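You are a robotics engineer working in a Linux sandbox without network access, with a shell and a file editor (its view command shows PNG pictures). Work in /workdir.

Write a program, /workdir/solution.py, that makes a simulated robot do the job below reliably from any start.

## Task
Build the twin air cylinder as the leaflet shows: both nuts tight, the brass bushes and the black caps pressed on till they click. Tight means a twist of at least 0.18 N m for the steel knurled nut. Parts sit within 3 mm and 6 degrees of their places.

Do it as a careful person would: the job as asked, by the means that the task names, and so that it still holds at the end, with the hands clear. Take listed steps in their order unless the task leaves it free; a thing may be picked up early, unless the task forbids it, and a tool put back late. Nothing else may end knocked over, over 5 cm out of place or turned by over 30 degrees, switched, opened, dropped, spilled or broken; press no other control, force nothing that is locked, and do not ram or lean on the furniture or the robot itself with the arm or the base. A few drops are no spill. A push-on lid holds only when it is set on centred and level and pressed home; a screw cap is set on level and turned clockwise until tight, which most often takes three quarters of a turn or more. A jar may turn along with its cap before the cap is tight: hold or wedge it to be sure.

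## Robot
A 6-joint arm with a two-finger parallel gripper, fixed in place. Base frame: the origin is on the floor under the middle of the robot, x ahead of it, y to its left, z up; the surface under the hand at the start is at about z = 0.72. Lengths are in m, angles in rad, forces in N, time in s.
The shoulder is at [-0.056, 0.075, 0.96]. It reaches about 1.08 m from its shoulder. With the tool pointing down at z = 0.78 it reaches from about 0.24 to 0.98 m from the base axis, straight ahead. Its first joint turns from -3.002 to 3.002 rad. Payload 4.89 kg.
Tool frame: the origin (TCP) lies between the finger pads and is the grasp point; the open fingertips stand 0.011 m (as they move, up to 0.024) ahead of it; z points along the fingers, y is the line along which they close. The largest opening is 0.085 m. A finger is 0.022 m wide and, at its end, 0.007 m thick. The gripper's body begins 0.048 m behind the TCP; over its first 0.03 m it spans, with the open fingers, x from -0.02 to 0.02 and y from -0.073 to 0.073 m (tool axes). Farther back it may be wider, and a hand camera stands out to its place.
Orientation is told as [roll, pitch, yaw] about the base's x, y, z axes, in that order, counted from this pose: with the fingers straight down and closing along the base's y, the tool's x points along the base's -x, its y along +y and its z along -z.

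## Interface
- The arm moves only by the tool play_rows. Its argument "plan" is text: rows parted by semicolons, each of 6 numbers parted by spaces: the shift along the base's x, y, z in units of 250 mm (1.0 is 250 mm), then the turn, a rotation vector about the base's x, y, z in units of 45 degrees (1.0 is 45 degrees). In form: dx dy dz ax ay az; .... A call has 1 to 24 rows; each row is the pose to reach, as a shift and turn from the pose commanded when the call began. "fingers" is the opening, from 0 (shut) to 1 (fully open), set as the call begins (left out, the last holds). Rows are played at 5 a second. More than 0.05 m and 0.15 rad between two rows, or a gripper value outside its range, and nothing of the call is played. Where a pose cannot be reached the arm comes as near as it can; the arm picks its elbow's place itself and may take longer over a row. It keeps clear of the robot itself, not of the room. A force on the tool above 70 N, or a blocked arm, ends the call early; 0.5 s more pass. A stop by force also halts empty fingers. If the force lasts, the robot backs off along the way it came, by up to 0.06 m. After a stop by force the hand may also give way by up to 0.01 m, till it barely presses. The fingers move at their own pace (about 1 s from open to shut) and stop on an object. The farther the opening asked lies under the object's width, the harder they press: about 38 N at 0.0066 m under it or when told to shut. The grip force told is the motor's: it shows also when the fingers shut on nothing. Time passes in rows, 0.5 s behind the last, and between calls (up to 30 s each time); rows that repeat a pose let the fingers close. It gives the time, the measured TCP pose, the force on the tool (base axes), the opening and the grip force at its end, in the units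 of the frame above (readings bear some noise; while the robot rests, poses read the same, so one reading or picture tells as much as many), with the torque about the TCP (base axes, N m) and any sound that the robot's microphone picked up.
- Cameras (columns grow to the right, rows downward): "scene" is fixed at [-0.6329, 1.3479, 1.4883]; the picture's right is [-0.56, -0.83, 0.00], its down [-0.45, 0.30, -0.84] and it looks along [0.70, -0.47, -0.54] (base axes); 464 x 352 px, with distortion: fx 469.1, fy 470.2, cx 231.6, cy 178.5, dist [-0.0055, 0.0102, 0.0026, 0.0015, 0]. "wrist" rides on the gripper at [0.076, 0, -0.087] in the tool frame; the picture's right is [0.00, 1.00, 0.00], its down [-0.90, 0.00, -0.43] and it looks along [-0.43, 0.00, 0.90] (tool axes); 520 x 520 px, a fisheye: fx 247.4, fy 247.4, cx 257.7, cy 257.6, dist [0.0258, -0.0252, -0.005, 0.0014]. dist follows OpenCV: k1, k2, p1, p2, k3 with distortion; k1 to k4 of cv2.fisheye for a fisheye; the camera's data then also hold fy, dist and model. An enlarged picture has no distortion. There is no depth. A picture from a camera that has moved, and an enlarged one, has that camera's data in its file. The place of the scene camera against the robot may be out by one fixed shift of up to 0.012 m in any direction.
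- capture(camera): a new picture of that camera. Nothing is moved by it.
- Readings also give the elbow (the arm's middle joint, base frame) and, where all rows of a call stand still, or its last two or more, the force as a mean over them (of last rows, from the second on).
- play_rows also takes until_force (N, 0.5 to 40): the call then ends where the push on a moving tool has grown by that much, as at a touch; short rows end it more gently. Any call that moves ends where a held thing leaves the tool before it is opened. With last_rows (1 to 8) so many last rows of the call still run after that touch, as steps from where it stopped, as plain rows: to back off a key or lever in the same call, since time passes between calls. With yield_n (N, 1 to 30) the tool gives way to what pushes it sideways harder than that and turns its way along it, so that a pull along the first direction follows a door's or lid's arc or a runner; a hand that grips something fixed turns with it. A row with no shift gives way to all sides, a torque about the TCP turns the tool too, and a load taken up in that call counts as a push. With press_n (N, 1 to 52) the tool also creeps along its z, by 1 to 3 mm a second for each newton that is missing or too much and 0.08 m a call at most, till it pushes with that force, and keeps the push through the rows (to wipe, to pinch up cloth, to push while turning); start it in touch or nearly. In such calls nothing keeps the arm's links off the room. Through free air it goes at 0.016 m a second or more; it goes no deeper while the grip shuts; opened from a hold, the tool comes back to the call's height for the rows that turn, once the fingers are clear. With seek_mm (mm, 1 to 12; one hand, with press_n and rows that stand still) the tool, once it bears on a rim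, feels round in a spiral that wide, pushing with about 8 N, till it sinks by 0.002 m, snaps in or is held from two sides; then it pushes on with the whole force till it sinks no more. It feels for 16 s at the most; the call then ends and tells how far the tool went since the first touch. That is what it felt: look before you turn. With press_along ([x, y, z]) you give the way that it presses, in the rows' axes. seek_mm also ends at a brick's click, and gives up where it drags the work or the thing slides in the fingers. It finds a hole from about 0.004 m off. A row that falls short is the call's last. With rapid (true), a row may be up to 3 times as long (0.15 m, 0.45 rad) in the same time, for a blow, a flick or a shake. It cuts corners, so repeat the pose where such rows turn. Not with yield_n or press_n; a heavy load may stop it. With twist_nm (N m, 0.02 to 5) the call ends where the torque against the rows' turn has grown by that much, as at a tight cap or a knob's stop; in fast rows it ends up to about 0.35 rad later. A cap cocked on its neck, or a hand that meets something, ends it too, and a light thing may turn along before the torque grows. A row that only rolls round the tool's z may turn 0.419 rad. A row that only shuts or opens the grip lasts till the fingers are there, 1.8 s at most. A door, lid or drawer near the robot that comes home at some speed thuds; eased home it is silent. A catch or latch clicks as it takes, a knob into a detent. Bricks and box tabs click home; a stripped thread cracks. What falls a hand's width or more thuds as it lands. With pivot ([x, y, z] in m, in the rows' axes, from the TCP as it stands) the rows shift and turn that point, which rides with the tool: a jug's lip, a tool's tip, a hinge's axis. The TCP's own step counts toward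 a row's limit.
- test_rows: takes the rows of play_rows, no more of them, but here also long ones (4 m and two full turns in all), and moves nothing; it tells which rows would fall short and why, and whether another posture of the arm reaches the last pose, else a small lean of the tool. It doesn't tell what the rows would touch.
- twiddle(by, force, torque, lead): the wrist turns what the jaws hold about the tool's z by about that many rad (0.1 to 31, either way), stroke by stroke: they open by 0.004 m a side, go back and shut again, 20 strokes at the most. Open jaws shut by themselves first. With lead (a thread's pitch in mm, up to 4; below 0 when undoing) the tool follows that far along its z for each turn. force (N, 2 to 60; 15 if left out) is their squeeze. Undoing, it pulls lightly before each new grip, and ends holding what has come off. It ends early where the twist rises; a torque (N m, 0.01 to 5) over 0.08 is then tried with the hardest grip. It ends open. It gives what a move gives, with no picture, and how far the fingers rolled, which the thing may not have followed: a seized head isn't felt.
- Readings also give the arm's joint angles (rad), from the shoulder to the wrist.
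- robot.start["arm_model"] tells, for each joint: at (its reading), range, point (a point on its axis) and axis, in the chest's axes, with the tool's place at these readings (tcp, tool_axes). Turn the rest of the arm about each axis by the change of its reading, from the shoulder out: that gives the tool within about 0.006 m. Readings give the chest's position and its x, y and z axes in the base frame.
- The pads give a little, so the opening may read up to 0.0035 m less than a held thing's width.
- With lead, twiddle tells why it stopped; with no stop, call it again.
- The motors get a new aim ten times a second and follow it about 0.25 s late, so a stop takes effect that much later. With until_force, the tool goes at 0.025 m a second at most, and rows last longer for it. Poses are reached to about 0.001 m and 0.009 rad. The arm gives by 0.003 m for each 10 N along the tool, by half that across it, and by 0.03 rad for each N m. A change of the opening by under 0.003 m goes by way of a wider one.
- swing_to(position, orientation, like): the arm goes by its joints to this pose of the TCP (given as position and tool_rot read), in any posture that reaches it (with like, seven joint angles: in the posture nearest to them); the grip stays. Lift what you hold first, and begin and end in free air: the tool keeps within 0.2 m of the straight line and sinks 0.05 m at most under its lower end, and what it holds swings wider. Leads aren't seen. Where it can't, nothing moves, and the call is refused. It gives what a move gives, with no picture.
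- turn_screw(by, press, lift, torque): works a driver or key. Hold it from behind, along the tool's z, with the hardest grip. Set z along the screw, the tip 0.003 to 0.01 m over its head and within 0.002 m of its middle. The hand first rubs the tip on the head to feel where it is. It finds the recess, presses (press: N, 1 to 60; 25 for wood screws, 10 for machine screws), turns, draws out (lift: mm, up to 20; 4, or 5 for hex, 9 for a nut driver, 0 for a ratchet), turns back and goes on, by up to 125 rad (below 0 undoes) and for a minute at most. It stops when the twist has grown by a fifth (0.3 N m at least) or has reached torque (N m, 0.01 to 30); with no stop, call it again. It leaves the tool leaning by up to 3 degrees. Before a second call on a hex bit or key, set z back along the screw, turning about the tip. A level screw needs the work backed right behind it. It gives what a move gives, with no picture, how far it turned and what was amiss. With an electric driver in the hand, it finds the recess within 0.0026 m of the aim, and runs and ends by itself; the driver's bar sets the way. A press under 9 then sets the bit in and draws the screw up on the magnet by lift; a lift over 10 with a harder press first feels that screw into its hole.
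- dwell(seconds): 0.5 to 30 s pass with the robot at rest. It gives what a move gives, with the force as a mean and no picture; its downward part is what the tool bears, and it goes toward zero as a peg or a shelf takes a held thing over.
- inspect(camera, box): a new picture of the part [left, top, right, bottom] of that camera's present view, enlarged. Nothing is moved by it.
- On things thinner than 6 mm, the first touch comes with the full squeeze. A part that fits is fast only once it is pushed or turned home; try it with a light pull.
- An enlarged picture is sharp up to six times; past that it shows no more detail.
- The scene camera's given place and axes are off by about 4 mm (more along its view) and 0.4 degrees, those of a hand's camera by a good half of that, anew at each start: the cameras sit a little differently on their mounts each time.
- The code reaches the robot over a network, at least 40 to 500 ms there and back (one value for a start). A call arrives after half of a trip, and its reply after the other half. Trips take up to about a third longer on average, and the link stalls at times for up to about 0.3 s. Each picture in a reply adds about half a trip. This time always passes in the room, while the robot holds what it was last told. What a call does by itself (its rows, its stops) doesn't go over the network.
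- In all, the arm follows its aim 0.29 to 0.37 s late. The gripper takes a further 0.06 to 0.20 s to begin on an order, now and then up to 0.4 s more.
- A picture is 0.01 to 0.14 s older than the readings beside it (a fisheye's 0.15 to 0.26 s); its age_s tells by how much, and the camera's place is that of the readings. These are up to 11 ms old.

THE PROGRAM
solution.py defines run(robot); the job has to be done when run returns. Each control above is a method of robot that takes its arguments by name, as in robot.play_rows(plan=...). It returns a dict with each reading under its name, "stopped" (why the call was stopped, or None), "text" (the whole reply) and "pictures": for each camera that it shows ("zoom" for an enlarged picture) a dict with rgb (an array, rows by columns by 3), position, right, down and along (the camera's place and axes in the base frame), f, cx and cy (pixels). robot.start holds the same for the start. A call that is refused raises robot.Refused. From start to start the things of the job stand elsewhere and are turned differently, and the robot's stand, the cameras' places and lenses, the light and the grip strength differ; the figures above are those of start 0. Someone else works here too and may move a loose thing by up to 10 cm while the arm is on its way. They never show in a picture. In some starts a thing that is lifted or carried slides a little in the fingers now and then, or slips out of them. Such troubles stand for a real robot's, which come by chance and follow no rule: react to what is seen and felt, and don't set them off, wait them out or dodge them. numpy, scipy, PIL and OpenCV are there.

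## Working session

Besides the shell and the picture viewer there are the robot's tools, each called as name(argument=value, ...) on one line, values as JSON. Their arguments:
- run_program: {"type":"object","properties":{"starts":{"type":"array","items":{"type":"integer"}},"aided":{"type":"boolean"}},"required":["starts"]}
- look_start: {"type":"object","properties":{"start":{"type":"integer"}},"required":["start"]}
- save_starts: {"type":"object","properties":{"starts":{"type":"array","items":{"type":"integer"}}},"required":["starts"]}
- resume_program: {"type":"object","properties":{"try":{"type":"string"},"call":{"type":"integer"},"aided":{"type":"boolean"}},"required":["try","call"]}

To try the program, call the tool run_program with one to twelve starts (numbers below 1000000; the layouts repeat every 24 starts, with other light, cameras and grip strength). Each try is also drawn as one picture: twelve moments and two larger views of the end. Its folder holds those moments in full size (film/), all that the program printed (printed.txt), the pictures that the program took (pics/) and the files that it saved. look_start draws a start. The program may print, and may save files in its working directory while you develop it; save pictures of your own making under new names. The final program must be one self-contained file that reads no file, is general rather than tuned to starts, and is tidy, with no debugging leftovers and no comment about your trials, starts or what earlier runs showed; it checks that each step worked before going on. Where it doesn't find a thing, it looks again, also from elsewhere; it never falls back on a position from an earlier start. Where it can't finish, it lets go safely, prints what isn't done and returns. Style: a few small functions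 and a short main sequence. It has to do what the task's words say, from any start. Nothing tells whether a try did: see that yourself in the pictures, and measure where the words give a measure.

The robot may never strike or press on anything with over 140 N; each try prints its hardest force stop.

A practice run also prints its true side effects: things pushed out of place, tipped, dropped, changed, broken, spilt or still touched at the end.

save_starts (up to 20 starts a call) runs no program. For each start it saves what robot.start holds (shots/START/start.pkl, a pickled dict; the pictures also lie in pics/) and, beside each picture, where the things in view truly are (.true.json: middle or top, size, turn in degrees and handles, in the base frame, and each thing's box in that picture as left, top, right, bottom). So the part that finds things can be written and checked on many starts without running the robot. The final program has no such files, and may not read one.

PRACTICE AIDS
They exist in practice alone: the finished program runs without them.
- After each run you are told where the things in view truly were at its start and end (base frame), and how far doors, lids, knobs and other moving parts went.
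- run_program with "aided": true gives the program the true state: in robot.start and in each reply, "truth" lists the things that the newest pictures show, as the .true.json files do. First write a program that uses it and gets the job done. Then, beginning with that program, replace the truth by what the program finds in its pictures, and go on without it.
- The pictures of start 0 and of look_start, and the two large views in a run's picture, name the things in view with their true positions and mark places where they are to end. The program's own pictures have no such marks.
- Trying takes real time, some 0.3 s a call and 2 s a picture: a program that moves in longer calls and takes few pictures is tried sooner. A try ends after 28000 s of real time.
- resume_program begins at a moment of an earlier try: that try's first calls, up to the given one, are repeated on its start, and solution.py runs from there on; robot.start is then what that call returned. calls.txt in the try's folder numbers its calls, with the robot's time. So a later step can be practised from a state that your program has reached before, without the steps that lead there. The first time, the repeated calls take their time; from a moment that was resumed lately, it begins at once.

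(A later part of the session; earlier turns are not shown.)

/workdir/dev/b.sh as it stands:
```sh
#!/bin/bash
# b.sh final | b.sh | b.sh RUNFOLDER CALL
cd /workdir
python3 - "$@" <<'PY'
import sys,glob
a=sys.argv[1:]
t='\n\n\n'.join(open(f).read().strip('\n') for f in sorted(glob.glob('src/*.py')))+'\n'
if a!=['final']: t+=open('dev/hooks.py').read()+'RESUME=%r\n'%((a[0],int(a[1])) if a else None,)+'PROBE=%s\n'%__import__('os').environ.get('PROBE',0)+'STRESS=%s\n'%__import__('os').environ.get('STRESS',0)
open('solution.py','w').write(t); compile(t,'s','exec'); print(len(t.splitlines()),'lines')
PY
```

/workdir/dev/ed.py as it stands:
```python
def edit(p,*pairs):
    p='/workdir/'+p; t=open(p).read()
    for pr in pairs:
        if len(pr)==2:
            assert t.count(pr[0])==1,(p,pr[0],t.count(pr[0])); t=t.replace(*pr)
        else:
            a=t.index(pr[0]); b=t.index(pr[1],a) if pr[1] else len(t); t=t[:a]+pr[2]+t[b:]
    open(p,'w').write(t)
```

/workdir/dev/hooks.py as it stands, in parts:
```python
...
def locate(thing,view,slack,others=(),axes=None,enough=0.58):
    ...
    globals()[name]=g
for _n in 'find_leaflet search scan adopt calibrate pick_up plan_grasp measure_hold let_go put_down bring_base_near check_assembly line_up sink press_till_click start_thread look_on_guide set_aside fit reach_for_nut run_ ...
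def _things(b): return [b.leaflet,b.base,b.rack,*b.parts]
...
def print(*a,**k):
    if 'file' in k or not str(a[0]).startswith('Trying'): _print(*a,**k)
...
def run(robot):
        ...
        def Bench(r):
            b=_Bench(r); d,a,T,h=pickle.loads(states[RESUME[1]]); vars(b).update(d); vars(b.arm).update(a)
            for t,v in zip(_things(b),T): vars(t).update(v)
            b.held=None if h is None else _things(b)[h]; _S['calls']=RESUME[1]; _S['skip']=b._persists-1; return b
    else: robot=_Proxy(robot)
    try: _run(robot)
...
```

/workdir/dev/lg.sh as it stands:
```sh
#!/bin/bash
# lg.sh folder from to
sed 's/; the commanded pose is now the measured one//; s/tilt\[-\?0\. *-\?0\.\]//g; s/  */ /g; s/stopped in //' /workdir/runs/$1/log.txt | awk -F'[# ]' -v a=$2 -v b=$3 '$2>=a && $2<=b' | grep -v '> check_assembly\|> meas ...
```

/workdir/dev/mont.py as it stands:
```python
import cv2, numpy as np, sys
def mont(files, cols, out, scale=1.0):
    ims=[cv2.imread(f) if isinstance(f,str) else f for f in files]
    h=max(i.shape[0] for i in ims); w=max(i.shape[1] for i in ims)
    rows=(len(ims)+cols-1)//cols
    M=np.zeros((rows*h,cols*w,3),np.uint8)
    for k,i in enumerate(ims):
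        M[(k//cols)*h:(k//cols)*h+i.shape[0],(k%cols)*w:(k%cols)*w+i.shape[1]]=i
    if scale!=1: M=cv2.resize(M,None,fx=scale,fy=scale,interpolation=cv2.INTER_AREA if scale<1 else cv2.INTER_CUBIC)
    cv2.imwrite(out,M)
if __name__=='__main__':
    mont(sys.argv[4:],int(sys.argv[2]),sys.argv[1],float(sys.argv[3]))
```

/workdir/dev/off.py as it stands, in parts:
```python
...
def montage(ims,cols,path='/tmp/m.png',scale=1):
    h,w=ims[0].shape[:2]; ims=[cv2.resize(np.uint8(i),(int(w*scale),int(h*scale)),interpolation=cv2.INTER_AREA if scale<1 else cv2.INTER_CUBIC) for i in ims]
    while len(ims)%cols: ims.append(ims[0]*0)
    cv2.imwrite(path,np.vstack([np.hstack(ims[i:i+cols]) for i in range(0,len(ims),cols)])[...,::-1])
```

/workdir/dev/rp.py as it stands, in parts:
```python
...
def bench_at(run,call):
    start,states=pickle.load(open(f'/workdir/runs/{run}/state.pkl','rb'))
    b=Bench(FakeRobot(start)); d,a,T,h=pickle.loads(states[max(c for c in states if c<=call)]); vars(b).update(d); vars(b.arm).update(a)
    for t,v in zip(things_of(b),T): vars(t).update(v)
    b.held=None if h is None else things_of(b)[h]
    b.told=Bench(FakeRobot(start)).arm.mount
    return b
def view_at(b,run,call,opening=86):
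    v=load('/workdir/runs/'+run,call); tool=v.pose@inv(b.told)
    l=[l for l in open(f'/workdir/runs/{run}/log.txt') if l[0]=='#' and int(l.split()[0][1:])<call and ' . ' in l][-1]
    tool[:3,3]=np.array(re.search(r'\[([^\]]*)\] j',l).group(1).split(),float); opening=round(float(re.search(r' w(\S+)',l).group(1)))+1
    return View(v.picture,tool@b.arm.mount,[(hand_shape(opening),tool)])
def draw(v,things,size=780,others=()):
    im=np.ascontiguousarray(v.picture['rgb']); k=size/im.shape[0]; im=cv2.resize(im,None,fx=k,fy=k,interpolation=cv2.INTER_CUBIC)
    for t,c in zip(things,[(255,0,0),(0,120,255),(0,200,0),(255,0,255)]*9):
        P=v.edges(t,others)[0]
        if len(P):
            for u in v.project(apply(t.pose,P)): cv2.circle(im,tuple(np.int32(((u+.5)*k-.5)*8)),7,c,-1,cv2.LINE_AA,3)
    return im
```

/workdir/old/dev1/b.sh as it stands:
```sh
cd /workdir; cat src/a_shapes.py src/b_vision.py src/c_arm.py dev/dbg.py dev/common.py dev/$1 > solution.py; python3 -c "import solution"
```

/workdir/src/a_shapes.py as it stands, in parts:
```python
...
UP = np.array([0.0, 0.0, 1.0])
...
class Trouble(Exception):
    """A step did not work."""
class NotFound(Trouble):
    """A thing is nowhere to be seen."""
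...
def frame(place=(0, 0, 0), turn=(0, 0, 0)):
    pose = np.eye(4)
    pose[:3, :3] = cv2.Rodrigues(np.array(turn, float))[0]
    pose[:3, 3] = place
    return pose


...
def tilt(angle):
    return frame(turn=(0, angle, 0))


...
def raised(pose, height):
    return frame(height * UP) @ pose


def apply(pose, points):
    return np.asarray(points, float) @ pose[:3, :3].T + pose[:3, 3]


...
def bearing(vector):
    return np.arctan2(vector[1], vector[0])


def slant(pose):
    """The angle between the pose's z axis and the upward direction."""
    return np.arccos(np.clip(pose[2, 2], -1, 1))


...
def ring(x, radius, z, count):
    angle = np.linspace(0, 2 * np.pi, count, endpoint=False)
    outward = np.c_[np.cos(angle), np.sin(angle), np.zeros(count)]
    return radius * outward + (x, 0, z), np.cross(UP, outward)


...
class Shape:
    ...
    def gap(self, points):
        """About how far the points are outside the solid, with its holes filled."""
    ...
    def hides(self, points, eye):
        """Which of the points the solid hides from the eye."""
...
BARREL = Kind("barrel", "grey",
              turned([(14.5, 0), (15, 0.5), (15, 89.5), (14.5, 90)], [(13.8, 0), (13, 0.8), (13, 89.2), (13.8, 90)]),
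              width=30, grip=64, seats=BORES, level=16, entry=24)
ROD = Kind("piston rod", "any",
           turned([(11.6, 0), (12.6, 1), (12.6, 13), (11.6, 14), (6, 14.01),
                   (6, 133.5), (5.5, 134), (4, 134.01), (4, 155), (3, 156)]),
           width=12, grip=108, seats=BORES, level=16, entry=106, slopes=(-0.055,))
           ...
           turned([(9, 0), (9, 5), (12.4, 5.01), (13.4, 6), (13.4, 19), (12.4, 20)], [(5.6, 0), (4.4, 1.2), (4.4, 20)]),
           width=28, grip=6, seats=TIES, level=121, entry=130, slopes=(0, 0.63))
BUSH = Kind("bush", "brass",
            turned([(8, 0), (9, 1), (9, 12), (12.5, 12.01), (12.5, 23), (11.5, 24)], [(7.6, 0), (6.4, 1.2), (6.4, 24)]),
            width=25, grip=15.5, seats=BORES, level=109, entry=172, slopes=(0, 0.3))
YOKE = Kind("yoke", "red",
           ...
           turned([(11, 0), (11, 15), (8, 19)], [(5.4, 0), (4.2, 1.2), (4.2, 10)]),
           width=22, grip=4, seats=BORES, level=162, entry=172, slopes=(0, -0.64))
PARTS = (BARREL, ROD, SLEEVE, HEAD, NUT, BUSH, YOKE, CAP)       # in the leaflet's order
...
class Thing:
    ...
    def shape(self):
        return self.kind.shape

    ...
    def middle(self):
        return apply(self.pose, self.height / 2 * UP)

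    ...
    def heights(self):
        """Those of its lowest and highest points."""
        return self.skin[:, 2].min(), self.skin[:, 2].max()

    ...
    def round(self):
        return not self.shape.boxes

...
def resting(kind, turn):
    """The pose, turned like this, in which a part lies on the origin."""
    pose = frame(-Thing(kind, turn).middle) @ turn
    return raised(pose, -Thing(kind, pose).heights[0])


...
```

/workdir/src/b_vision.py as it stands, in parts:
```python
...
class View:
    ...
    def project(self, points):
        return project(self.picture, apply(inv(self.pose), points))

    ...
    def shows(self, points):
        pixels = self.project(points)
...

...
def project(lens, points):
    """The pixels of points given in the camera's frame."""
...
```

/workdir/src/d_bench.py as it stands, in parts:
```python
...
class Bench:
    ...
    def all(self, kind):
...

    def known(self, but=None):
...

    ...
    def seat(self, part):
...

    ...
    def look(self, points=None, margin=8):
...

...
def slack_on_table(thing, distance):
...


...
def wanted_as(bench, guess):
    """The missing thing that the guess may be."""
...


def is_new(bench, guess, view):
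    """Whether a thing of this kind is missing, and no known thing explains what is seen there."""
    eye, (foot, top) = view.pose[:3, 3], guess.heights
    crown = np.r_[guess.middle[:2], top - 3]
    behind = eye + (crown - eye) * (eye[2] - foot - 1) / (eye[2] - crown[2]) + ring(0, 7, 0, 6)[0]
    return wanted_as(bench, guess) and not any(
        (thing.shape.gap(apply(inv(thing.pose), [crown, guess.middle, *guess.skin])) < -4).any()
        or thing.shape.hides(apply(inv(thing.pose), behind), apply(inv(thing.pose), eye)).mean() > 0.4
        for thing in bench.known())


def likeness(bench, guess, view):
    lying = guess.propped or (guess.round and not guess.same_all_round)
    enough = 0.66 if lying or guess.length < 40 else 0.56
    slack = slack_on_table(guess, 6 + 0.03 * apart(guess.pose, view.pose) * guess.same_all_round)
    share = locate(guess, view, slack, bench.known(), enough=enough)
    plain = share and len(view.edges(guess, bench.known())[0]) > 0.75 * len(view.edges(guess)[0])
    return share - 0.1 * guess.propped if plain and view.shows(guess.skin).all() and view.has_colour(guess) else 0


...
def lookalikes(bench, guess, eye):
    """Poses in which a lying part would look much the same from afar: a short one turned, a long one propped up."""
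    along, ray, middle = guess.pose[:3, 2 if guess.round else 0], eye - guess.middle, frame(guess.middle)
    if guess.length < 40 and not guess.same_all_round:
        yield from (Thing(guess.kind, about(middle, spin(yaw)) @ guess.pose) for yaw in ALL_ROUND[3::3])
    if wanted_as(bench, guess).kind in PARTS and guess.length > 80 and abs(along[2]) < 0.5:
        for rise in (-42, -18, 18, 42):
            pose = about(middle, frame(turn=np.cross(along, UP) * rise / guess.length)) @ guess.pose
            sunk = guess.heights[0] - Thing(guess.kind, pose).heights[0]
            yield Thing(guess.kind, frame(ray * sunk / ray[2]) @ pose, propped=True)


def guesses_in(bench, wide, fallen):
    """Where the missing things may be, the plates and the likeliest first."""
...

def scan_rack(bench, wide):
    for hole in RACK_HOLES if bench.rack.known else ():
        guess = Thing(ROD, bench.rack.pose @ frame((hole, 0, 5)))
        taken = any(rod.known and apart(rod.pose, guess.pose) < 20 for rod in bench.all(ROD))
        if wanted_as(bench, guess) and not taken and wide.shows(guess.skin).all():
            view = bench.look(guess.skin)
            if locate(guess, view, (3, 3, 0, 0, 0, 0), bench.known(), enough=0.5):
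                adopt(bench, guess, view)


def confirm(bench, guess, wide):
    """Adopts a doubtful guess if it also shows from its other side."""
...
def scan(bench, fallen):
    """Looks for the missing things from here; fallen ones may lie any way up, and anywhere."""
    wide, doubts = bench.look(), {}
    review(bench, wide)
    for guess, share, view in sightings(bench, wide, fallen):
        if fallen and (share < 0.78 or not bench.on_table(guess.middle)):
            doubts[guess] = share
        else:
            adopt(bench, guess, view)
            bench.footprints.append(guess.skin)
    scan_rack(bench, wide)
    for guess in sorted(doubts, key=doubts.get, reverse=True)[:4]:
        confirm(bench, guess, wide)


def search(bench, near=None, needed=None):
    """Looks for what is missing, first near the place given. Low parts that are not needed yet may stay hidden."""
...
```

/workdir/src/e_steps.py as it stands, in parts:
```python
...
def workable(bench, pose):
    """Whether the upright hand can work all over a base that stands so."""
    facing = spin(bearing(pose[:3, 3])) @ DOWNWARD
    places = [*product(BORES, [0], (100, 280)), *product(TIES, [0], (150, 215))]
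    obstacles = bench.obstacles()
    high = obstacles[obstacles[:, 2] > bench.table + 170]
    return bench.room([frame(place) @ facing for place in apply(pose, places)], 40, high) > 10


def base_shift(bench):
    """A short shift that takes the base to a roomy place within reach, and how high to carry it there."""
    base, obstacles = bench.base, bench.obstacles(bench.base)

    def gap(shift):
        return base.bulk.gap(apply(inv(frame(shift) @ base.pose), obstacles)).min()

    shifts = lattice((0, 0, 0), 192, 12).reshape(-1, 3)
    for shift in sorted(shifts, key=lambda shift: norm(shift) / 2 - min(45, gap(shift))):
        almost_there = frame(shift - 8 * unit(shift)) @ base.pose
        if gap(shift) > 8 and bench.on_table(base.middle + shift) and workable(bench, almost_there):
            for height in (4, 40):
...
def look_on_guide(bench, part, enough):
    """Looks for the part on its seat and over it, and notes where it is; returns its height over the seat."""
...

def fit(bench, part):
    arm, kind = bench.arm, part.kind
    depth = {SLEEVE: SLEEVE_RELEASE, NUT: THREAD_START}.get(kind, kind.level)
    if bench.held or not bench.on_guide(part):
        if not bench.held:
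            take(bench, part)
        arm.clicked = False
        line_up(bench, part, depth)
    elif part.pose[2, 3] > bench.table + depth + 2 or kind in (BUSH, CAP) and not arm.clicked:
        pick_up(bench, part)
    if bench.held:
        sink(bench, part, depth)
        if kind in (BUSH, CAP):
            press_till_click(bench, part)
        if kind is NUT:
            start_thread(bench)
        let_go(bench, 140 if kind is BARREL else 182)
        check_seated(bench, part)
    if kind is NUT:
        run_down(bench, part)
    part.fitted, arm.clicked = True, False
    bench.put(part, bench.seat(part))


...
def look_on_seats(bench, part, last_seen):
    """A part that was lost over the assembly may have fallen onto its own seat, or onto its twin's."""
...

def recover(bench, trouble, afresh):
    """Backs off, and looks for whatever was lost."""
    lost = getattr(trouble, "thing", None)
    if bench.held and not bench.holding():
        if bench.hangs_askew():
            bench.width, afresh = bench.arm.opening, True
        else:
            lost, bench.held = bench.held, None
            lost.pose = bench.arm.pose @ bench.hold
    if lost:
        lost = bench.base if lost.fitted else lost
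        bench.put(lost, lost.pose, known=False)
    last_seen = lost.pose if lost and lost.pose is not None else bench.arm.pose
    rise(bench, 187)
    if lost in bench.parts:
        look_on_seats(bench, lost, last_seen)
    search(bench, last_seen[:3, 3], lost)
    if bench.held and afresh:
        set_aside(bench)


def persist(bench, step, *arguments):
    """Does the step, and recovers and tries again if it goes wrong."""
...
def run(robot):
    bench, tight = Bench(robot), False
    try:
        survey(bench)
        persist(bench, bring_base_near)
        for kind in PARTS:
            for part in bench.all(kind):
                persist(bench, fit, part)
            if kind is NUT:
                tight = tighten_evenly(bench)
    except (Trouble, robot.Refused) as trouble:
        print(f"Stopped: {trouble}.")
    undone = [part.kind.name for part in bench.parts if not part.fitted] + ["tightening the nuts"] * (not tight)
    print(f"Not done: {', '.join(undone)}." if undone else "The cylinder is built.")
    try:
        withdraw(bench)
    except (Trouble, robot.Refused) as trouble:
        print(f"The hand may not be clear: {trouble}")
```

View /tmp/m.png

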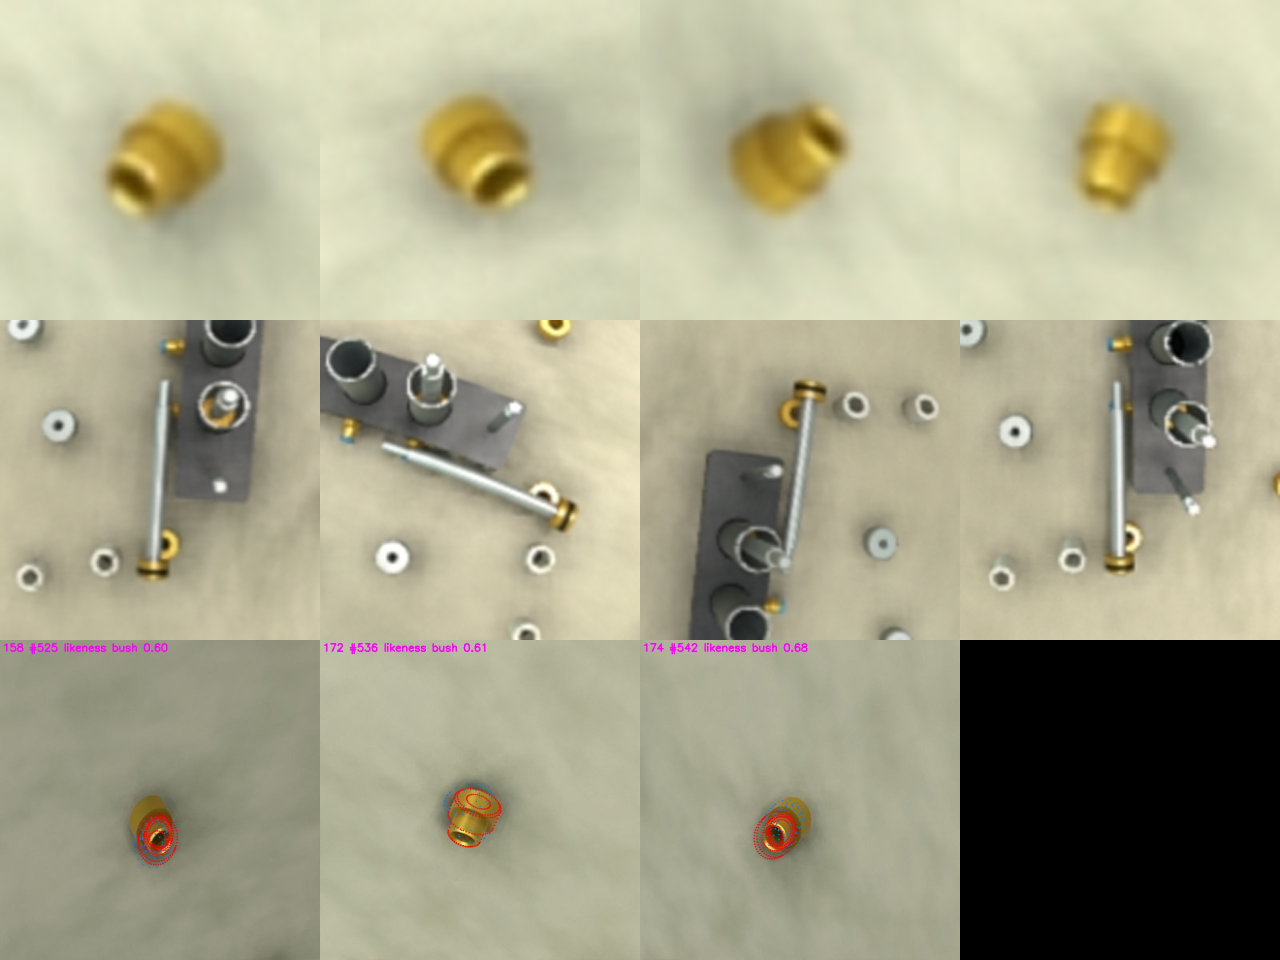

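```bash
cd /workdir && python3 - <<'E'
exec(open('/workdir/dev/ed.py').read())
edit('src/a_shapes.py',("slopes=(0, 0.3))","slopes=(0, 0.3, -0.79))"))
edit('src/d_bench.py',('''        for rise in (-42, -18, 18, 42):
''','''        for rise, clear in ((-42, 0), (-18, 0), (18, 0), (42, 0), (0, -6), (0, 10), (0, 19), (-18, 12), (18, 12)):
'''),("sunk = guess.heights[0] - Thing","sunk = clear + guess.heights[0] - Thing"))
E
dev/b.sh final; cat > dev/re.py <<'E'
exec(open('/workdir/dev/rp.py').read())
# re.py RUN CALL kind x y z : replay recorded scans after a trouble, for guesses near the true place
run,c0,kind,p=sys.argv[1],int(sys.argv[2]),KN[sys.argv[3]],np.array(sys.argv[4:7],float)
b=bench_at(run,c0); t=b.held or next(t for t in b.all(kind) if not t.fitted); b.held=None; t.known=False; ims=[]
for c in [int(l.split()[0][1:])+1 for l in open(f'/workdir/runs/{run}/log.txt') if '> scan' in l]:
    if c<c0: continue
    w=view_at(b,run,c)
    if not w.shows(p[None]).all() or len(ims)>=4: continue
    G=[g for g in guesses_in(b,w,True) if norm(w.project(g.middle)-w.project(p))<12 and g.kind is kind]
    Z=[]; k=c+1
    while os.path.exists(f'/workdir/runs/{run}/pics/{k:03d}_zoom.png'): Z.append(view_at(b,run,k)); k+=1
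    print(c,len(G),'guesses; new',sum(bool(is_new(b,g,w)) for g in G),len(Z),'zooms')
    R=[]
    for g in G:
        v=next((v for v in Z if v.shows(g.skin).all()),None)
        if v: n=bool(is_new(b,g,w)); h=Thing(g.kind,g.pose,propped=g.propped); raw=locate(h,v,slack_on_table(h,6),b.known(),enough=0) or 0; R.append((likeness(b,g,v),raw,n,bool(is_new(b,g,v)),h,v))
    R.sort(key=lambda r:-r[0]-.1*r[1])
    for r in R[:3]: print('   %.2f raw %.2f'%r[:2],r[2:4],r[4].middle.round(1),'slant %.2f'%slant(r[4].pose),r[4].propped)
    if R: ims.append(draw(R[0][5],[R[0][4]],480))
if ims: montage(ims,4)
E
sed -i '1a import os' dev/re.py; mv dev/re.py dev/replay.py; python3 dev/replay.py 029_start75 513 bush 452 527 737;  python3 dev/replay.py 028_start74 151 'piston rod' 329 252 725; python3 dev/replay.py 029_start81 104 'piston rod' 492 583 747
```

```text
1672 lines
518 11 guesses; new 11 0 zooms
524 26 guesses; new 26 0 zooms
528 18 guesses; new 18 0 zooms
535 26 guesses; new 26 0 zooms
541 18 guesses; new 18 0 zooms
548 17 guesses; new 17 0 zooms
562 26 guesses; new 26 0 zooms
566 27 guesses; new 27 0 zoomsTraceback (most recent call last):
  File "/workdir/dev/replay.py", line 12, in <module>
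    while os.path.exists(f'/workdir/runs/{run}/pics/{k:03d}_zoom.png'): Z.append(view_at(b,run,k)); k+=1
                                                                                 ~~~~~~~^^^^^^^^^
  File "<string>", line 13, in view_at
  File "<string>", line 7, in load
ValueError: 574 is not in list
Traceback (most recent call last):
  File "/workdir/dev/replay.py", line 4, in <module>
    run,c0,kind,p=sys.argv[1],int(sys.argv[2]),KN[sys.argv[3]],np.array(sys.argv[4:7],float)
                                               ~~^^^^^^^^^^^^^
KeyError: 'piston rod'
Traceback (most recent call last):
  File "/workdir/dev/replay.py", line 4, in <module>
    run,c0,kind,p=sys.argv[1],int(sys.argv[2]),KN[sys.argv[3]],np.array(sys.argv[4:7],float)
                                               ~~^^^^^^^^^^^^^
KeyError: 'piston rod'
```

```bash
cd /workdir && grep -n "KN=" dev/*.py | cut -c1-200; grep -n "def load" -A12 dev/idt.py dev/off.py | cut -c1-220; ls runs/029_start75/pics | grep png | sed -n '/^51[0-9]/,/^53/p' | tr '\n' ' '; sed -n 517,524p runs/029_start75/calls.txt | cut -c1-80
```

```text
dev/off.py:5:KN={k.name.split()[-1]:k for k in PARTS+(BASE,)}
dev/idt.py:4:def load(d,call):
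dev/idt.py-5-    shots=[int(l.split()[0]) for l in open(d+'/calls.txt') if l.split()[-1] in('capture','inspect')]
dev/idt.py-6-    F=sorted(glob.glob(d+'/pics/*.json'),key=lambda f:int(os.path.basename(f).split('_')[0]))
dev/idt.py-7-    f=F[shots.index(call)-len(shots)]; p=json.load(open(f)); p['rgb']=cv2.imread(f[:-4]+'png')[...,::-1]; return View(p,camera_pose(p))
dev/idt.py-8-def cases(pat):
dev/idt.py-9-    for d in sorted(glob.glob('/workdir/runs/'+pat)):
dev/idt.py-10-        s=int(d.split('start')[1]); T=truth(s); calls={l.split()[-1]:int(l.split()[0][1:]) for l in open(d+'/log.txt') if 'see likeness' in l}
dev/idt.py-11-        C=pickle.load(open(d+'/col.pkl','rb')); T+=[Thing(K[c[1]],c[3]) for c in C if c[0]=='pick_up']
dev/idt.py-12-        for who,k,share,pose,name,rgb,ref in C:
dev/idt.py-13-            if who=='likeness' and name in calls: yield d,calls[name],Thing(K[k],pose),share,any(u.kind.name==k and apart(u.pose,pose)<9 and abs(slant(u.pose)-slant(pose))<.5 for u in T),name
dev/idt.py-14-if __name__=='__main__':
dev/idt.py-15-    alt={'a':Shape([], [(0, [(15, 0), (15, 90)])], drilled([0], (13.3, 0), (13.3, 90))),
dev/idt.py-16-         'b':Shape([], [(0, [(15, 0), (15, 90)])], drilled([0], (13, 0), (13, 90))),
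511_zoom.png 541_zoom.png 544_zoom.png 557_zoom.png 561_zoom.png 571_wrist.png 572_zoom.png 573_zoom.png 574_zoom.png 575_zoom.png 577_wrist.png 578_zoom.png 579_zoom.png 582_wrist.png 583_zoom.png 584_zoom.png 585_zoom.png 586_zoom.png 587_zoom.png 589_wrist.png 590_zoom.png 591_zoom.png 592_zoom.png 593_zoom.png 595_wrist.png 596_zoom.png 598_zoom.png 599_zoom.png 601_zoom.png 603_wrist.png 604_zoom.png 606_wrist.png 608_wrist.png 611_wrist.png 613_wrist.png 616_wrist.png 618_wrist.png 619_zoom.png 620_zoom.png 622_wrist.png 623_zoom.png 624_zoom.png 625_zoom.png 626_zoom.png 628_wrist.png 629_zoom.png 631_wrist.png 632_zoom.png 634_zoom.png 635_zoom.png 637_wrist.png 638_zoom.png 639_zoom.png 641_wrist.png 642_zoom.png 644_wrist.png 646_wrist.png 648_wrist.png 517 1201.9 s play_rows
518 1202.3 s capture
519 1208.8 s inspect
520 1211.2 s inspect
521 1217.8 s inspect
522 1223.2 s inspect
523 1228.4 s play_rows
524 1228.8 s capture
```

```bash
cd /workdir && python3 - <<'E'
exec(open('/workdir/dev/ed.py').read())
edit('dev/replay.py',("while os.path.exists(f'/workdir/runs/{run}/pics/{k:03d}_zoom.png'):","while k in [int(l.split()[0]) for l in open(f'/workdir/runs/{run}/calls.txt') if l.split()[-1]=='inspect']:"))
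E
python3 dev/replay.py 029_start75 513 bush 452 527 737 > /tmp/a1 & python3 dev/replay.py 028_start74 151 rod 329 252 725; wait; cat /tmp/a1; python3 dev/replay.py 029_start81 104 rod 492 583 747
```

```text
155 10 guesses; new 10 16 zooms
   0.67 raw 0.67 (True, True) [328.7 251.1 729. ] slant 1.63 False
   0.58 raw 0.68 (True, True) [331.4 251.6 733.4] slant 1.56 True
   0.57 raw 0.67 (True, True) [334.8 256.4 737.3] slant 1.59 True
181 10 guesses; new 10 9 zooms
   0.60 raw 0.70 (True, True) [333.3 259.4 735.7] slant 1.70 True
   0.00 raw 0.66 (True, True) [336.1 262.6 740.8] slant 1.69 True
   0.00 raw 0.56 (True, True) [337.2 255.  742.7] slant 1.89 True
201 10 guesses; new 10 8 zooms
   0.00 raw 0.47 (True, True) [338.3 289.7 750.6] slant 1.90 True
   0.00 raw 0.39 (True, True) [343.7 295.5 748.9] slant 1.60 True
   0.00 raw 0.39 (True, True) [343.9 297.5 749.5] slant 1.73 True
211 10 guesses; new 10 9 zooms
   0.61 raw 0.71 (True, True) [334.1 258.7 736.1] slant 1.67 True
   0.00 raw 0.61 (True, True) [341.6 266.7 747.6] slant 1.66 True
   0.00 raw 0.58 (True, True) [337.9 266.3 741.8] slant 1.79 True
518 11 guesses; new 11 4 zooms
   0.00 raw 0.65 (True, True) [450.1 527.7 736.2] slant 2.36 False
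   0.00 raw 0.64 (True, True) [450.1 527.7 736.2] slant 2.36 False
   0.00 raw 0.55 (True, True) [447.2 528.8 736.2] slant 2.36 False
524 26 guesses; new 26 2 zooms
   0.00 raw 0.61 (True, True) [450.6 527.8 736.2] slant 2.36 False
   0.00 raw 0.58 (True, True) [450.6 527.8 736.2] slant 2.36 False
   0.00 raw 0.56 (True, True) [451.9 532.5 731.6] slant 3.14 False
528 18 guesses; new 18 5 zooms
   0.00 raw 0.61 (True, True) [450.9 526.9 736.2] slant 2.36 False
   0.00 raw 0.56 (True, True) [448.8 522.1 732.1] slant 1.57 False
   0.00 raw 0.56 (True, True) [448.8 522.1 732.1] slant 1.57 False
535 26 guesses; new 26 4 zooms
   0.00 raw 0.64 (True, True) [450.4 527.7 736.2] slant 2.36 False
   0.00 raw 0.62 (True, True) [450.4 527.8 736.2] slant 2.36 False
   0.00 raw 0.61 (True, True) [448.7 528.2 731.5] slant 1.27 False
113 10 guesses; new 3 7 zooms
   0.74 raw 0.84 (True, False) [491.5 583.5 745.5] slant 1.60 True
   0.73 raw 0.83 (False, False) [491.5 583.5 745.6] slant 1.59 True
   0.72 raw 0.82 (False, False) [491.7 583.3 745. ] slant 1.62 True
122 10 guesses; new 2 10 zooms
   0.66 raw 0.76 (True, False) [492.1 583.2 745.8] slant 1.63 True
   0.63 raw 0.73 (False, False) [492.  583.3 746.1] slant 1.61 True
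   0.62 raw 0.72 (False, False) [492.3 582.9 744. ] slant 1.67 True
134 10 guesses; new 3 7 zooms
   0.00 raw 0.60 (False, False) [484.1 589.1 749.9] slant 1.64 True
   0.00 raw 0.56 (True, True) [493.6 585.8 727.2] slant 1.63 True
   0.00 raw 0.56 (True, True) [494.1 584.8 728.6] slant 1.63 False
170 10 guesses; new 4 12 zooms
   0.70 raw 0.80 (True, False) [491.5 583.3 742.3] slant 1.68 True
   0.69 raw 0.79 (True, False) [492.  583.1 749.2] slant 1.58 True
   0.69 raw 0.79 (True, False) [491.5 583.3 742.9] slant 1.67 True
```

```bash
cd /workdir && cat > /tmp/c.py <<'E'
exec(open('/workdir/dev/rp.py').read())
run='029_start75'; b=bench_at(run,513); b.held.known=False; ims=[]
calls=[int(l.split()[0]) for l in open(f'/workdir/runs/{run}/calls.txt') if l.split()[-1]=='inspect']
for c in [c for c in calls if 518<c<545]:
    v=view_at(b,run,c)
    if not v.shows(np.array([[451,527,737.]])+ring(0,15,0,6)[0]).all(): continue
    R=[]
    for s in (-.5,-.6,-.7,-.8,-.9):
      for yaw in (1.7,1.9,2.1,2.3):
        t=Thing(BUSH,frame((451,527,b.table),yaw*UP)@resting(BUSH,tilt(np.pi/2-s)))
        R.append((locate(t,v,slack_on_table(t,3),enough=0),s,t))
    R.sort(key=lambda r:-r[0]); print(c,[('%.2f'%r[0],r[1]) for r in R[:7]],R[0][2].middle.round(1),bearing(R[0][2].pose[:3,2]))
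    im=draw(v,[R[0][2]],1560); u=v.project(R[0][2].middle)*1560/v.rgb.shape[0]; ims.append(cv2.getRectSubPix(im,(400,400),tuple(map(float,u))))
montage(ims[:4],4)
E
python3 /tmp/c.py
```

```text
519 [('0.52', -0.6), ('0.51', -0.6), ('0.51', -0.6), ('0.49', -0.7), ('0.49', -0.7), ('0.47', -0.7), ('0.46', -0.8)] [450.5 525.1 736.1] 2.1901196114280466
525 [('0.51', -0.5), ('0.50', -0.6), ('0.49', -0.9), ('0.49', -0.6), ('0.49', -0.9), ('0.48', -0.8), ('0.48', -0.8)] [451.  524.7 735.8] 2.4237808898832274
529 [('0.51', -0.7), ('0.49', -0.7), ('0.48', -0.6), ('0.48', -0.8), ('0.48', -0.8), ('0.47', -0.7), ('0.47', -0.7)] [451.8 524.3 736.2] 1.924171694886832
536 [('0.50', -0.6), ('0.49', -0.7), ('0.48', -0.6), ('0.47', -0.5), ('0.47', -0.9), ('0.46', -0.8), ('0.46', -0.8)] [451.6 525.  736.1] 2.195986423081728
542 [('0.52', -0.5), ('0.52', -0.5), ('0.51', -0.7), ('0.50', -0.7), ('0.50', -0.8), ('0.49', -0.6), ('0.49', -0.8)] [449.2 530.1 735.8] 1.7158446268606535
```

View /tmp/m.png

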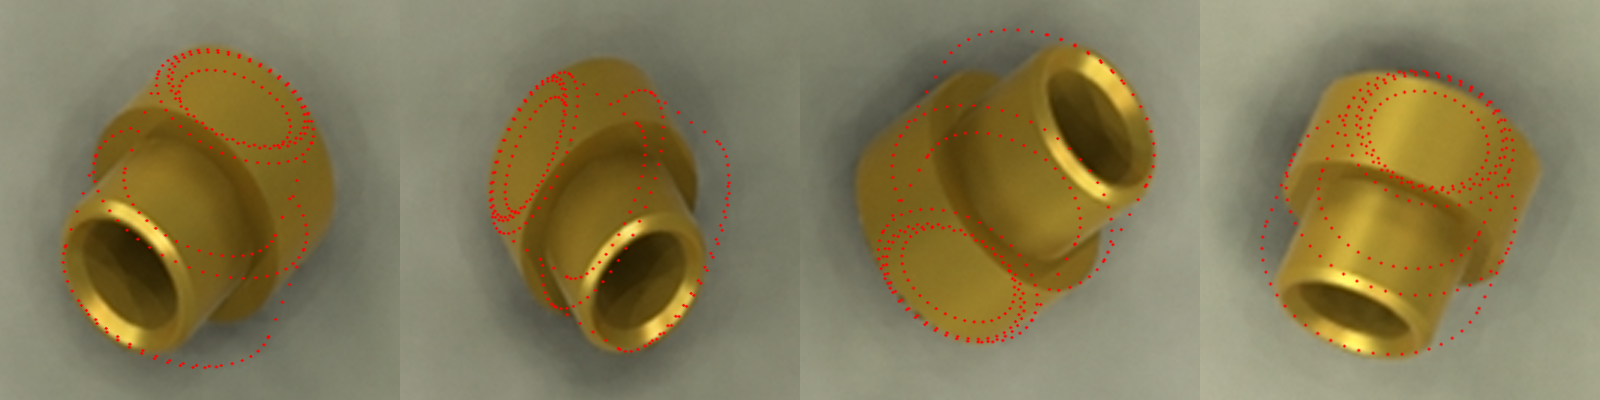

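```bash
cd /workdir && sed -i 's/(1.7,1.9,2.1,2.3)/(-1.4,-1.2,-1,-.8)/' /tmp/c.py && python3 /tmp/c.py
```

```text
519 [('0.90', -0.6), ('0.88', -0.6), ('0.87', -0.6), ('0.69', -0.5), ('0.69', -0.5), ('0.68', -0.5), ('0.66', -0.7)] [450.1 527.3 736.1] -1.4056234698418955
525 [('0.91', -0.6), ('0.91', -0.6), ('0.91', -0.6), ('0.69', -0.5), ('0.69', -0.5), ('0.68', -0.7), ('0.66', -0.5)] [450.7 527.2 736.1] -1.4055795052149695
529 [('0.87', -0.6), ('0.86', -0.6), ('0.86', -0.6), ('0.70', -0.5), ('0.66', -0.7), ('0.66', -0.7), ('0.66', -0.5)] [451.  526.6 736.1] -1.40858436261426
536 [('0.89', -0.6), ('0.89', -0.6), ('0.89', -0.6), ('0.66', -0.5), ('0.66', -0.7), ('0.65', -0.7), ('0.65', -0.5)] [450.4 527.5 736.1] -1.3972165769654312
542 [('0.90', -0.6), ('0.90', -0.6), ('0.89', -0.6), ('0.66', -0.9), ('0.66', -0.7), ('0.65', -0.7), ('0.63', -0.7)] [449.7 527.3 736.1] -1.413873035335586
```

View /tmp/m.png

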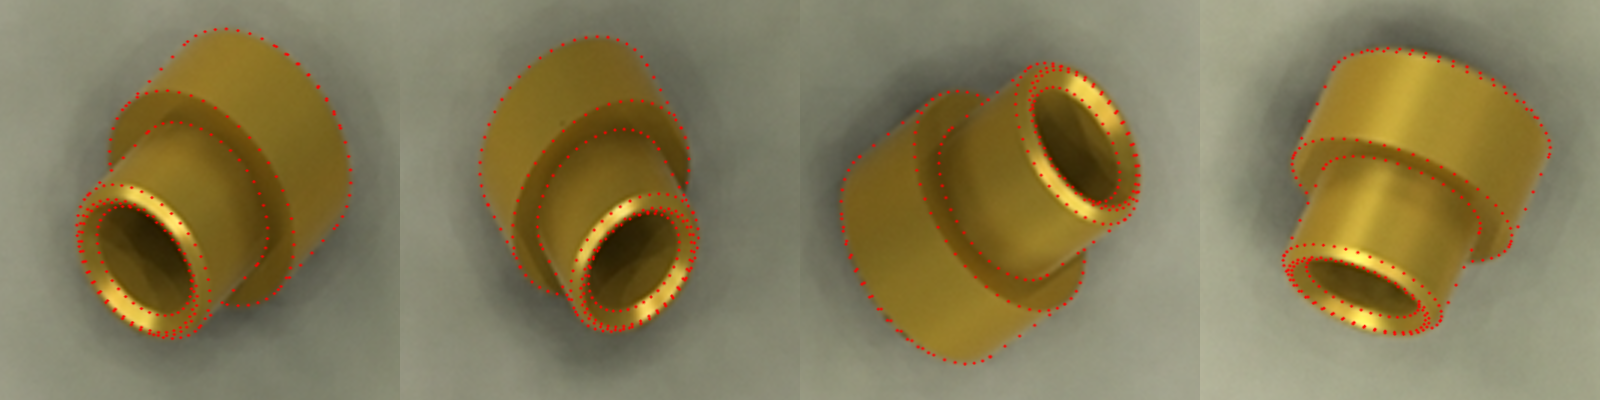

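```bash
cd /workdir && cat runs/02[5689]_*/log.txt | grep 'see scan_rack' | awk '{print $7}' | sort -n | uniq -c | tr '\n' ' ' | sed 's/  */ /g'; echo; dev/lg.sh 029_start80 203 224 | grep -v 'rod 0\.5\| \. play'; dev/lg.sh 029_start80 85 203 | grep '> \|grasp \|TROUBLE\| at ' | head -n 40
```

```text
 3 0.00 3 0.01 2 0.02 4 0.03 1 0.05 4 0.06 3 0.07 1 0.08 3 0.09 1 0.10 3 0.11 2 0.15 1 0.16 1 0.18 1 0.19 1 0.20 1 0.21 2 0.22 1 0.35 1 0.59 2 0.63 2 0.64 1 0.66 2 0.67 1 0.69 3 0.70 1 0.71 1 0.73 1 0.74 2 0.75 2 0.76 3 0.77 2 0.79 6 0.80 4 0.81 2 0.82 3 0.83 6 0.84 5 0.85 2 0.86 4 0.87 9 0.88 10 0.89 4 0.90 6 0.91 5 0.92 4 0.93 3 0.94 2 0.95 1 0.96 
#203 DROP piston rod 2 8 h104
#205 TROUBLE dropped piston rod
#205 > recover
#208 > look_on_guide piston rod-26
#211 > search piston rod-26
#212 > scan
#221 see scan_rack piston rod 0.63 [506.2 697.7 724.5] yaw-45.1 d [1. 1.1 0. ] f118
#221 at [506.2 697.7 724.5] yaw-45.1
#221 > fit piston rod-26
#221 > pick_up piston rod-26
#221 grasp [506.2 697.7 856.5]  open26 via None
#223 see pick_up piston rod 0.29 [511.3 696.3 724.5] yaw-45.1 d [ 5.1 -1.4 0. ] f119
#223 TROUBLE the piston rod is not where it should be
#223 > recover
#87 TROUBLE dropped piston rod
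#87 > recover
#90 > look_on_guide piston rod-26
#92 > look_on_guide piston rod+26
#95 > search piston rod+26
#97 > scan
#99 at [543.3 331.4 719.5] 
#110 > scan
#117 > scan
#133 > scan
#139 > scan
#152 at [498.9 626. 756.8] tilt[-758. -650.] yaw-139.4
#152 > fit piston rod+26
#152 > pick_up piston rod+26
#152 grasp [431.1 568. 771.1] tilt[545. 467.] yaw40.6 open21 via [400.8 416.7 719.5] 
#161 grasp [431.1 568. 771.1] tilt[545. 467.] yaw40.6 open21 via [400.8 416.7 719.5] 
#162 > put_down
#170 > let_go 171.0
#172 > pick_up piston rod+26
#172 grasp [400.8 416.7 851.5]  open26 via None
#178 grasp [400.8 416.7 851.5]  open26 via None
#179 > line_up piston rod+26 16
#187 > sink piston rod+26 16
#191 > let_go 182
#193 > look_on_guide piston rod+26
#195 > fit piston rod-26
#195 > pick_up piston rod-26
#195 grasp [505.3 696.3 856.5]  open26 via None
#201 grasp [505.3 696.3 856.5]  open26 via None
#202 > line_up piston rod-26 16
```

```bash
cd /workdir && python3 - <<'E'
exec(open('/workdir/dev/ed.py').read())
edit('src/a_shapes.py',("slopes=(0, 0.3, -0.79))","slopes=(0, 0.3, -0.61))"),("slopes=(0, 0.63))","slopes=(0, 0.63, -0.57))"),("slopes=(0, -0.64))","slopes=(0, -0.64, 0.72))"))
edit('src/d_bench.py',('''    return wanted_as(bench, guess) and not any(
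''','''def likeness(''','''
    def explains(thing):
        inside = thing.shape.gap(apply(inv(thing.pose), [crown, guess.middle, *guess.skin])) < -4
        in_front = thing.shape.hides(apply(inv(thing.pose), behind), apply(inv(thing.pose), eye))
        return inside[:2].any() or inside.mean() > 0.2 * (guess.length > 3 * thing.length) or in_front.mean() > 0.4

    return wanted_as(bench, guess) and not any(map(explains, bench.known()))


'''))
E
dev/b.sh final; python3 dev/replay.py 029_start81 104 rod 492 583 747 | head -4 & python3 dev/replay.py 029_start80 205 rod 505 687 828 > /tmp/a1; wait; cat /tmp/a1; python3 dev/mont.py /tmp/m2.png 2 0.7 runs/029_start80/f118.jpg runs/029_start80/f119.jpg
```

```text
1675 lines
113 10 guesses; new 10 7 zooms
   0.74 raw 0.84 (True, True) [491.5 583.5 745.5] slant 1.60 True
   0.73 raw 0.83 (True, True) [491.5 583.5 745.6] slant 1.59 True
   0.72 raw 0.82 (True, True) [491.7 583.3 745. ] slant 1.62 True
213 0 guesses; new 0 8 zooms
227 2 guesses; new 1 7 zooms
   0.67 raw 0.67 (True, True) [504.9 690.4 827.5] slant 0.00 False
   0.00 raw 0.71 (False, False) [505.2 693.1 797.5] slant 0.00 False
240 2 guesses; new 1 8 zooms
   0.60 raw 0.60 (True, True) [505.3 690.8 827.5] slant 0.00 False
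   0.00 raw 0.73 (False, False) [504.9 693.1 797.5] slant 0.00 False
254 2 guesses; new 1 9 zooms
   0.64 raw 0.64 (True, True) [505.1 690.9 827.5] slant 0.00 False
   0.00 raw 0.76 (False, False) [504.5 692.8 797.5] slant 0.00 False
269 2 guesses; new 1 7 zooms
   0.67 raw 0.67 (True, True) [504.7 690.4 827.5] slant 0.00 False
   0.00 raw 0.69 (False, False) [507.1 691.4 797.5] slant 0.00 False
```

View /tmp/m2.png

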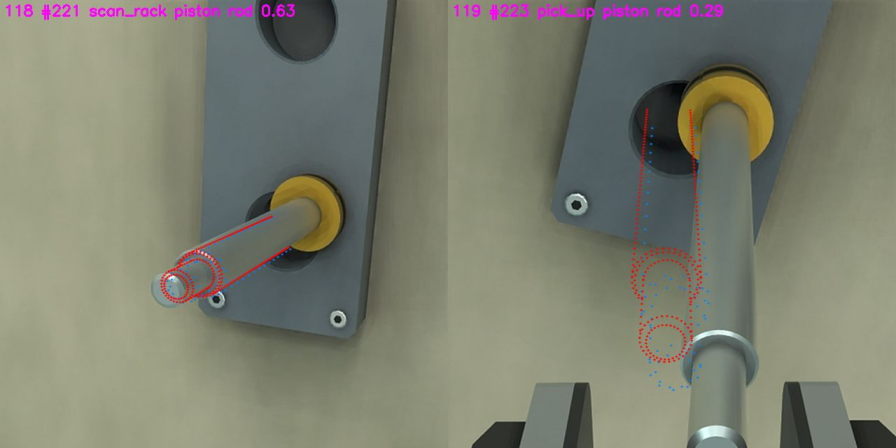

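```bash
cd /workdir && python3 - <<'E'
exec(open('/workdir/dev/ed.py').read())
edit('src/d_bench.py',('''    scan_rack(bench, wide)
    for guess in sorted(doubts, key=doubts.get, reverse=True)[:4]:
        confirm(bench, guess, wide)
''','''    for guess in sorted(doubts, key=doubts.get, reverse=True)[:4]:
        confirm(bench, guess, wide)
    scan_rack(bench)
'''),("def scan_rack(bench, wide):","def scan_rack(bench):"),
(''' and not taken and wide.shows(guess.skin).all():
            view = bench.look(guess.skin)
            if locate(''',''' and not taken:
            view = bench.look(guess.skin)
            if view.shows(guess.skin).all() and locate('''))
edit('src/e_steps.py',('def recover(','''def check_barrels(bench):
    """A part that falls may knock a barrel out of its seat."""
    for barrel in bench.all(BARREL):
        if barrel.fitted:
            barrel.fitted = False
            barrel.fitted = look_on_guide(bench, barrel, enough=0.5) < 3


def recover('''),('''        look_on_seats(bench, lost, last_seen)
''','''        look_on_seats(bench, lost, last_seen)
        if lost.kind in (BARREL, ROD):
            check_barrels(bench)
'''),('''            for part in bench.all(kind):
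                persist(bench, fit, part)
''','''            while not all(part.fitted for part in bench.all(kind)):
                persist(bench, fit_next)
'''),('''def fit(bench, part):
    arm, kind''','''def fit_next(bench):
    part = next(part for part in bench.parts if not part.fitted)
    arm, kind'''))
edit('dev/hooks.py',(" fit reach_for_nut"," confirm check_barrels fit_next reach_for_nut"))
E
dev/b.sh final; cat > /tmp/c.py <<'E'
exec(open('/workdir/dev/rp.py').read())
# barrel scores in look_on_guide pictures of rods (present), and on empty seats
P=[];A=[]
for d in sorted(glob.glob('/workdir/runs/029*')):
    run=d.split('/')[-1]; L=open(d+'/log.txt').read().splitlines(); ins=[int(l.split()[0]) for l in open(d+'/calls.txt') if l.split()[-1]=='inspect']
    for l in L:
        m=re.search(r'> look_on_guide (piston rod|barrel)([-+]26)',l)
        if not m: continue
        c=int(l.split()[0][1:]); b=bench_at(run,c); b.held=None; v=view_at(b,run,min(i for i in ins if i>c))
        t=[x for x in b.all(BARREL) if x.seat==int(m[2])][0]
        R=[]
        for h in (0,4,8):
            g=Thing(BARREL,raised(b.seat(t),h)); R.append((locate(g,v,(2,2,4,0,0,0),b.known(t),enough=0) or 0,(g.pose-b.seat(t))[2,3]))
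        print('%s %s %.2f %.1f'%(run[-2:],m[1][0],*max(R)),end='; ')
E
python3 /tmp/c.py
```

```text
1686 lines
72 b 0.89 -0.0; 72 b 0.90 -0.2; 72 p 0.82 3.5; 72 p 0.87 3.2; 75 b 0.86 -0.4; 75 b 0.82 -0.7; 75 p 0.86 -0.5; 75 p 0.85 -0.4; 75 p 0.86 3.0; 75 p 0.89 2.4; 77 b 0.90 -0.8; 77 b 0.93 -0.7; 77 p 0.87 1.1; 77 p 0.84 -0.3; 78 b 0.89 -0.5; 78 b 0.92 -0.3; 78 p 0.84 2.4; 78 p 0.84 3.0; 80 b 0.94 -0.6; 80 b 0.93 -0.5; 80 p 0.27 12.8; 80 p 0.85 -1.2; 80 p 0.88 0.8; 80 p 0.31 4.9; 81 b 0.91 -0.4; 81 b 0.88 -0.6; 81 p 0.90 2.3; 81 p 0.86 -0.3; 82 b 0.94 -0.4; 82 b 0.26 -0.8; 82 b 0.93 -0.5; 82 p 0.93 0.7; 82 p 0.75 -1.2; 83 b 0.22 3.5; 83 b 0.25 11.7; 84 b 0.92 -0.4; 84 b 0.92 -0.3; 84 p 0.84 1.2; 84 p 0.83 2.1; 85 b 0.92 -0.5; 85 b 0.90 -0.2; 85 p 0.89 2.3; 85 p 0.88 1.9; 86 b 0.27 14.0; 86 b 0.27 10.0; 86 b 0.92 -0.4; 86 b 0.91 -0.1; 86 p 0.82 3.1; 86 p 0.83 0.3; 86 p 0.86 1.5; 87 b 0.27 9.6; 87 b 0.30 11.0; 87 b 0.93 -0.4; 87 b 0.90 -0.6; 87 p 0.84 -0.6; 87 p 0.84 2.5; 
```

```bash
cd /workdir && python3 - <<'E'
exec(open('/workdir/dev/ed.py').read())
edit('src/e_steps.py',('''            barrel.fitted = look_on_guide(bench, barrel, enough=0.5) < 3
''','''            look_on_guide(bench, barrel, enough=0.5)
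            barrel.fitted = barrel.known
'''))
edit('dev/hooks.py',("_S['skip']=b._persists-1; return b\n","""return b
        globals()['survey']=lambda b:0
        if any(l.startswith('#%d '%RESUME[1]) and 'TROUBLE' in l for l in open('/workdir/runs/%s/log.txt'%RESUME[0])):
            def once(b):
                if not _S.get('once'): _S['once']=1; raise Trouble('resumed')
            globals()['bring_base_near']=once
        else: globals()['bring_base_near']=lambda b:0
        def evenly(b,f=tighten_evenly): return True if _S['calls']<RESUME[1]+100 else f(b)
        globals()['tighten_evenly']=evenly
        def limited(b,f=fit_next):
            if _S.get('fits',0)>=2: raise NotFound('enough')
            f(b); _S['fits']=_S.get('fits',0)+1
        globals()['fit_next']=limited
"""))
E
dev/b.sh 029_start81 104
```

```text
1817 lines
```

resume_program(try="029_start81", call=104)

```text
start 81: the program ran to its end; ended at 427 s after 92 calls; force stops 0; side effects: none; picture: runs/030_start81/film.png
truly, at the start (base frame, m): cylinder base middle [0.529, 0.504, 0.785], turned 137.0 degrees; blue cylinder head middle [0.803, 0.547, 0.73], turned -158.0 degrees; red yoke middle [0.54, 0.284, 0.726], turned -2.0 degrees; cylinder barrel middle [0.16, 0.585, 0.765], turned 154.0 degrees; piston rod middle [0.293, 0.838, 0.803], turned -45.0 degrees; white stop sleeve middle [0.468, 0.659, 0.735], turned -68.0 degrees; cylinder barrel middle [0.407, 0.679, 0.765], turned 149.0 degrees; piston rod middle [0.343, 0.788, 0.803], turned -45.0 degrees; white stop sleeve middle [0.5, 0.715, 0.735], turned -114.0 degrees; steel knurled nut middle [0.662, 0.582, 0.73], turned -20.0 degrees; brass guide bush middle [0.441, 0.622, 0.732], turned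 121.0 degrees; black buffer cap middle [0.687, 0.359, 0.729], turned 144.0 degrees; steel knurled nut middle [0.577, 0.615, 0.73], turned 107.0 degrees; brass guide bush middle [0.385, 0.481, 0.732], turned -153.0 degrees; black buffer cap middle [0.404, 0.419, 0.729], turned -174.0 degrees
truly, at the end (base frame, m): cylinder base middle [0.529, 0.504, 0.785], turned 137.0 degrees; blue cylinder head middle [0.803, 0.547, 0.73], turned -158.0 degrees; red yoke middle [0.54, 0.284, 0.726], turned -2.0 degrees; cylinder barrel middle [0.542, 0.48, 0.781], turned 142.0 degrees; piston rod middle [0.543, 0.48, 0.814], turned -25.0 degrees; white stop sleeve middle [0.504, 0.516, 0.765], turned -102.0 degrees; cylinder barrel middle [0.504, 0.516, 0.781], turned 136.0 degrees; piston rod middle [0.504, 0.516, 0.814], turned -70.0 degrees; white stop sleeve middle [0.5, 0.715, 0.735], turned -114.0 degrees; steel knurled nut middle [0.662, 0.582, 0.73], turned -20.0 degrees; brass guide bush middle [0.447, 0.613, 0.732], turned 129.0 degrees; black buffer cap middle [0.687, 0.359, 0.729], turned 144.0 degrees; steel knurled nut middle [0.577, 0.615, 0.73], turned 107.0 degrees; brass guide bush middle [0.385, 0.481, 0.732], turned -153.0 degrees; black buffer cap middle [0.404, 0.419, 0.729], turned -174.0 degrees; leaflet middle [0.646, 0.856, 0.853], turned -32.0 degrees
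Stopped: enough.
Not done: sleeve, head, nut, nut, bush, bush, yoke, cap, cap, tightening the nuts.
troubles 1 calls 196 clock 427 cpu 55
```

```bash
cd /workdir && dev/b.sh 029_start75 513
```

```text
1817 lines
```

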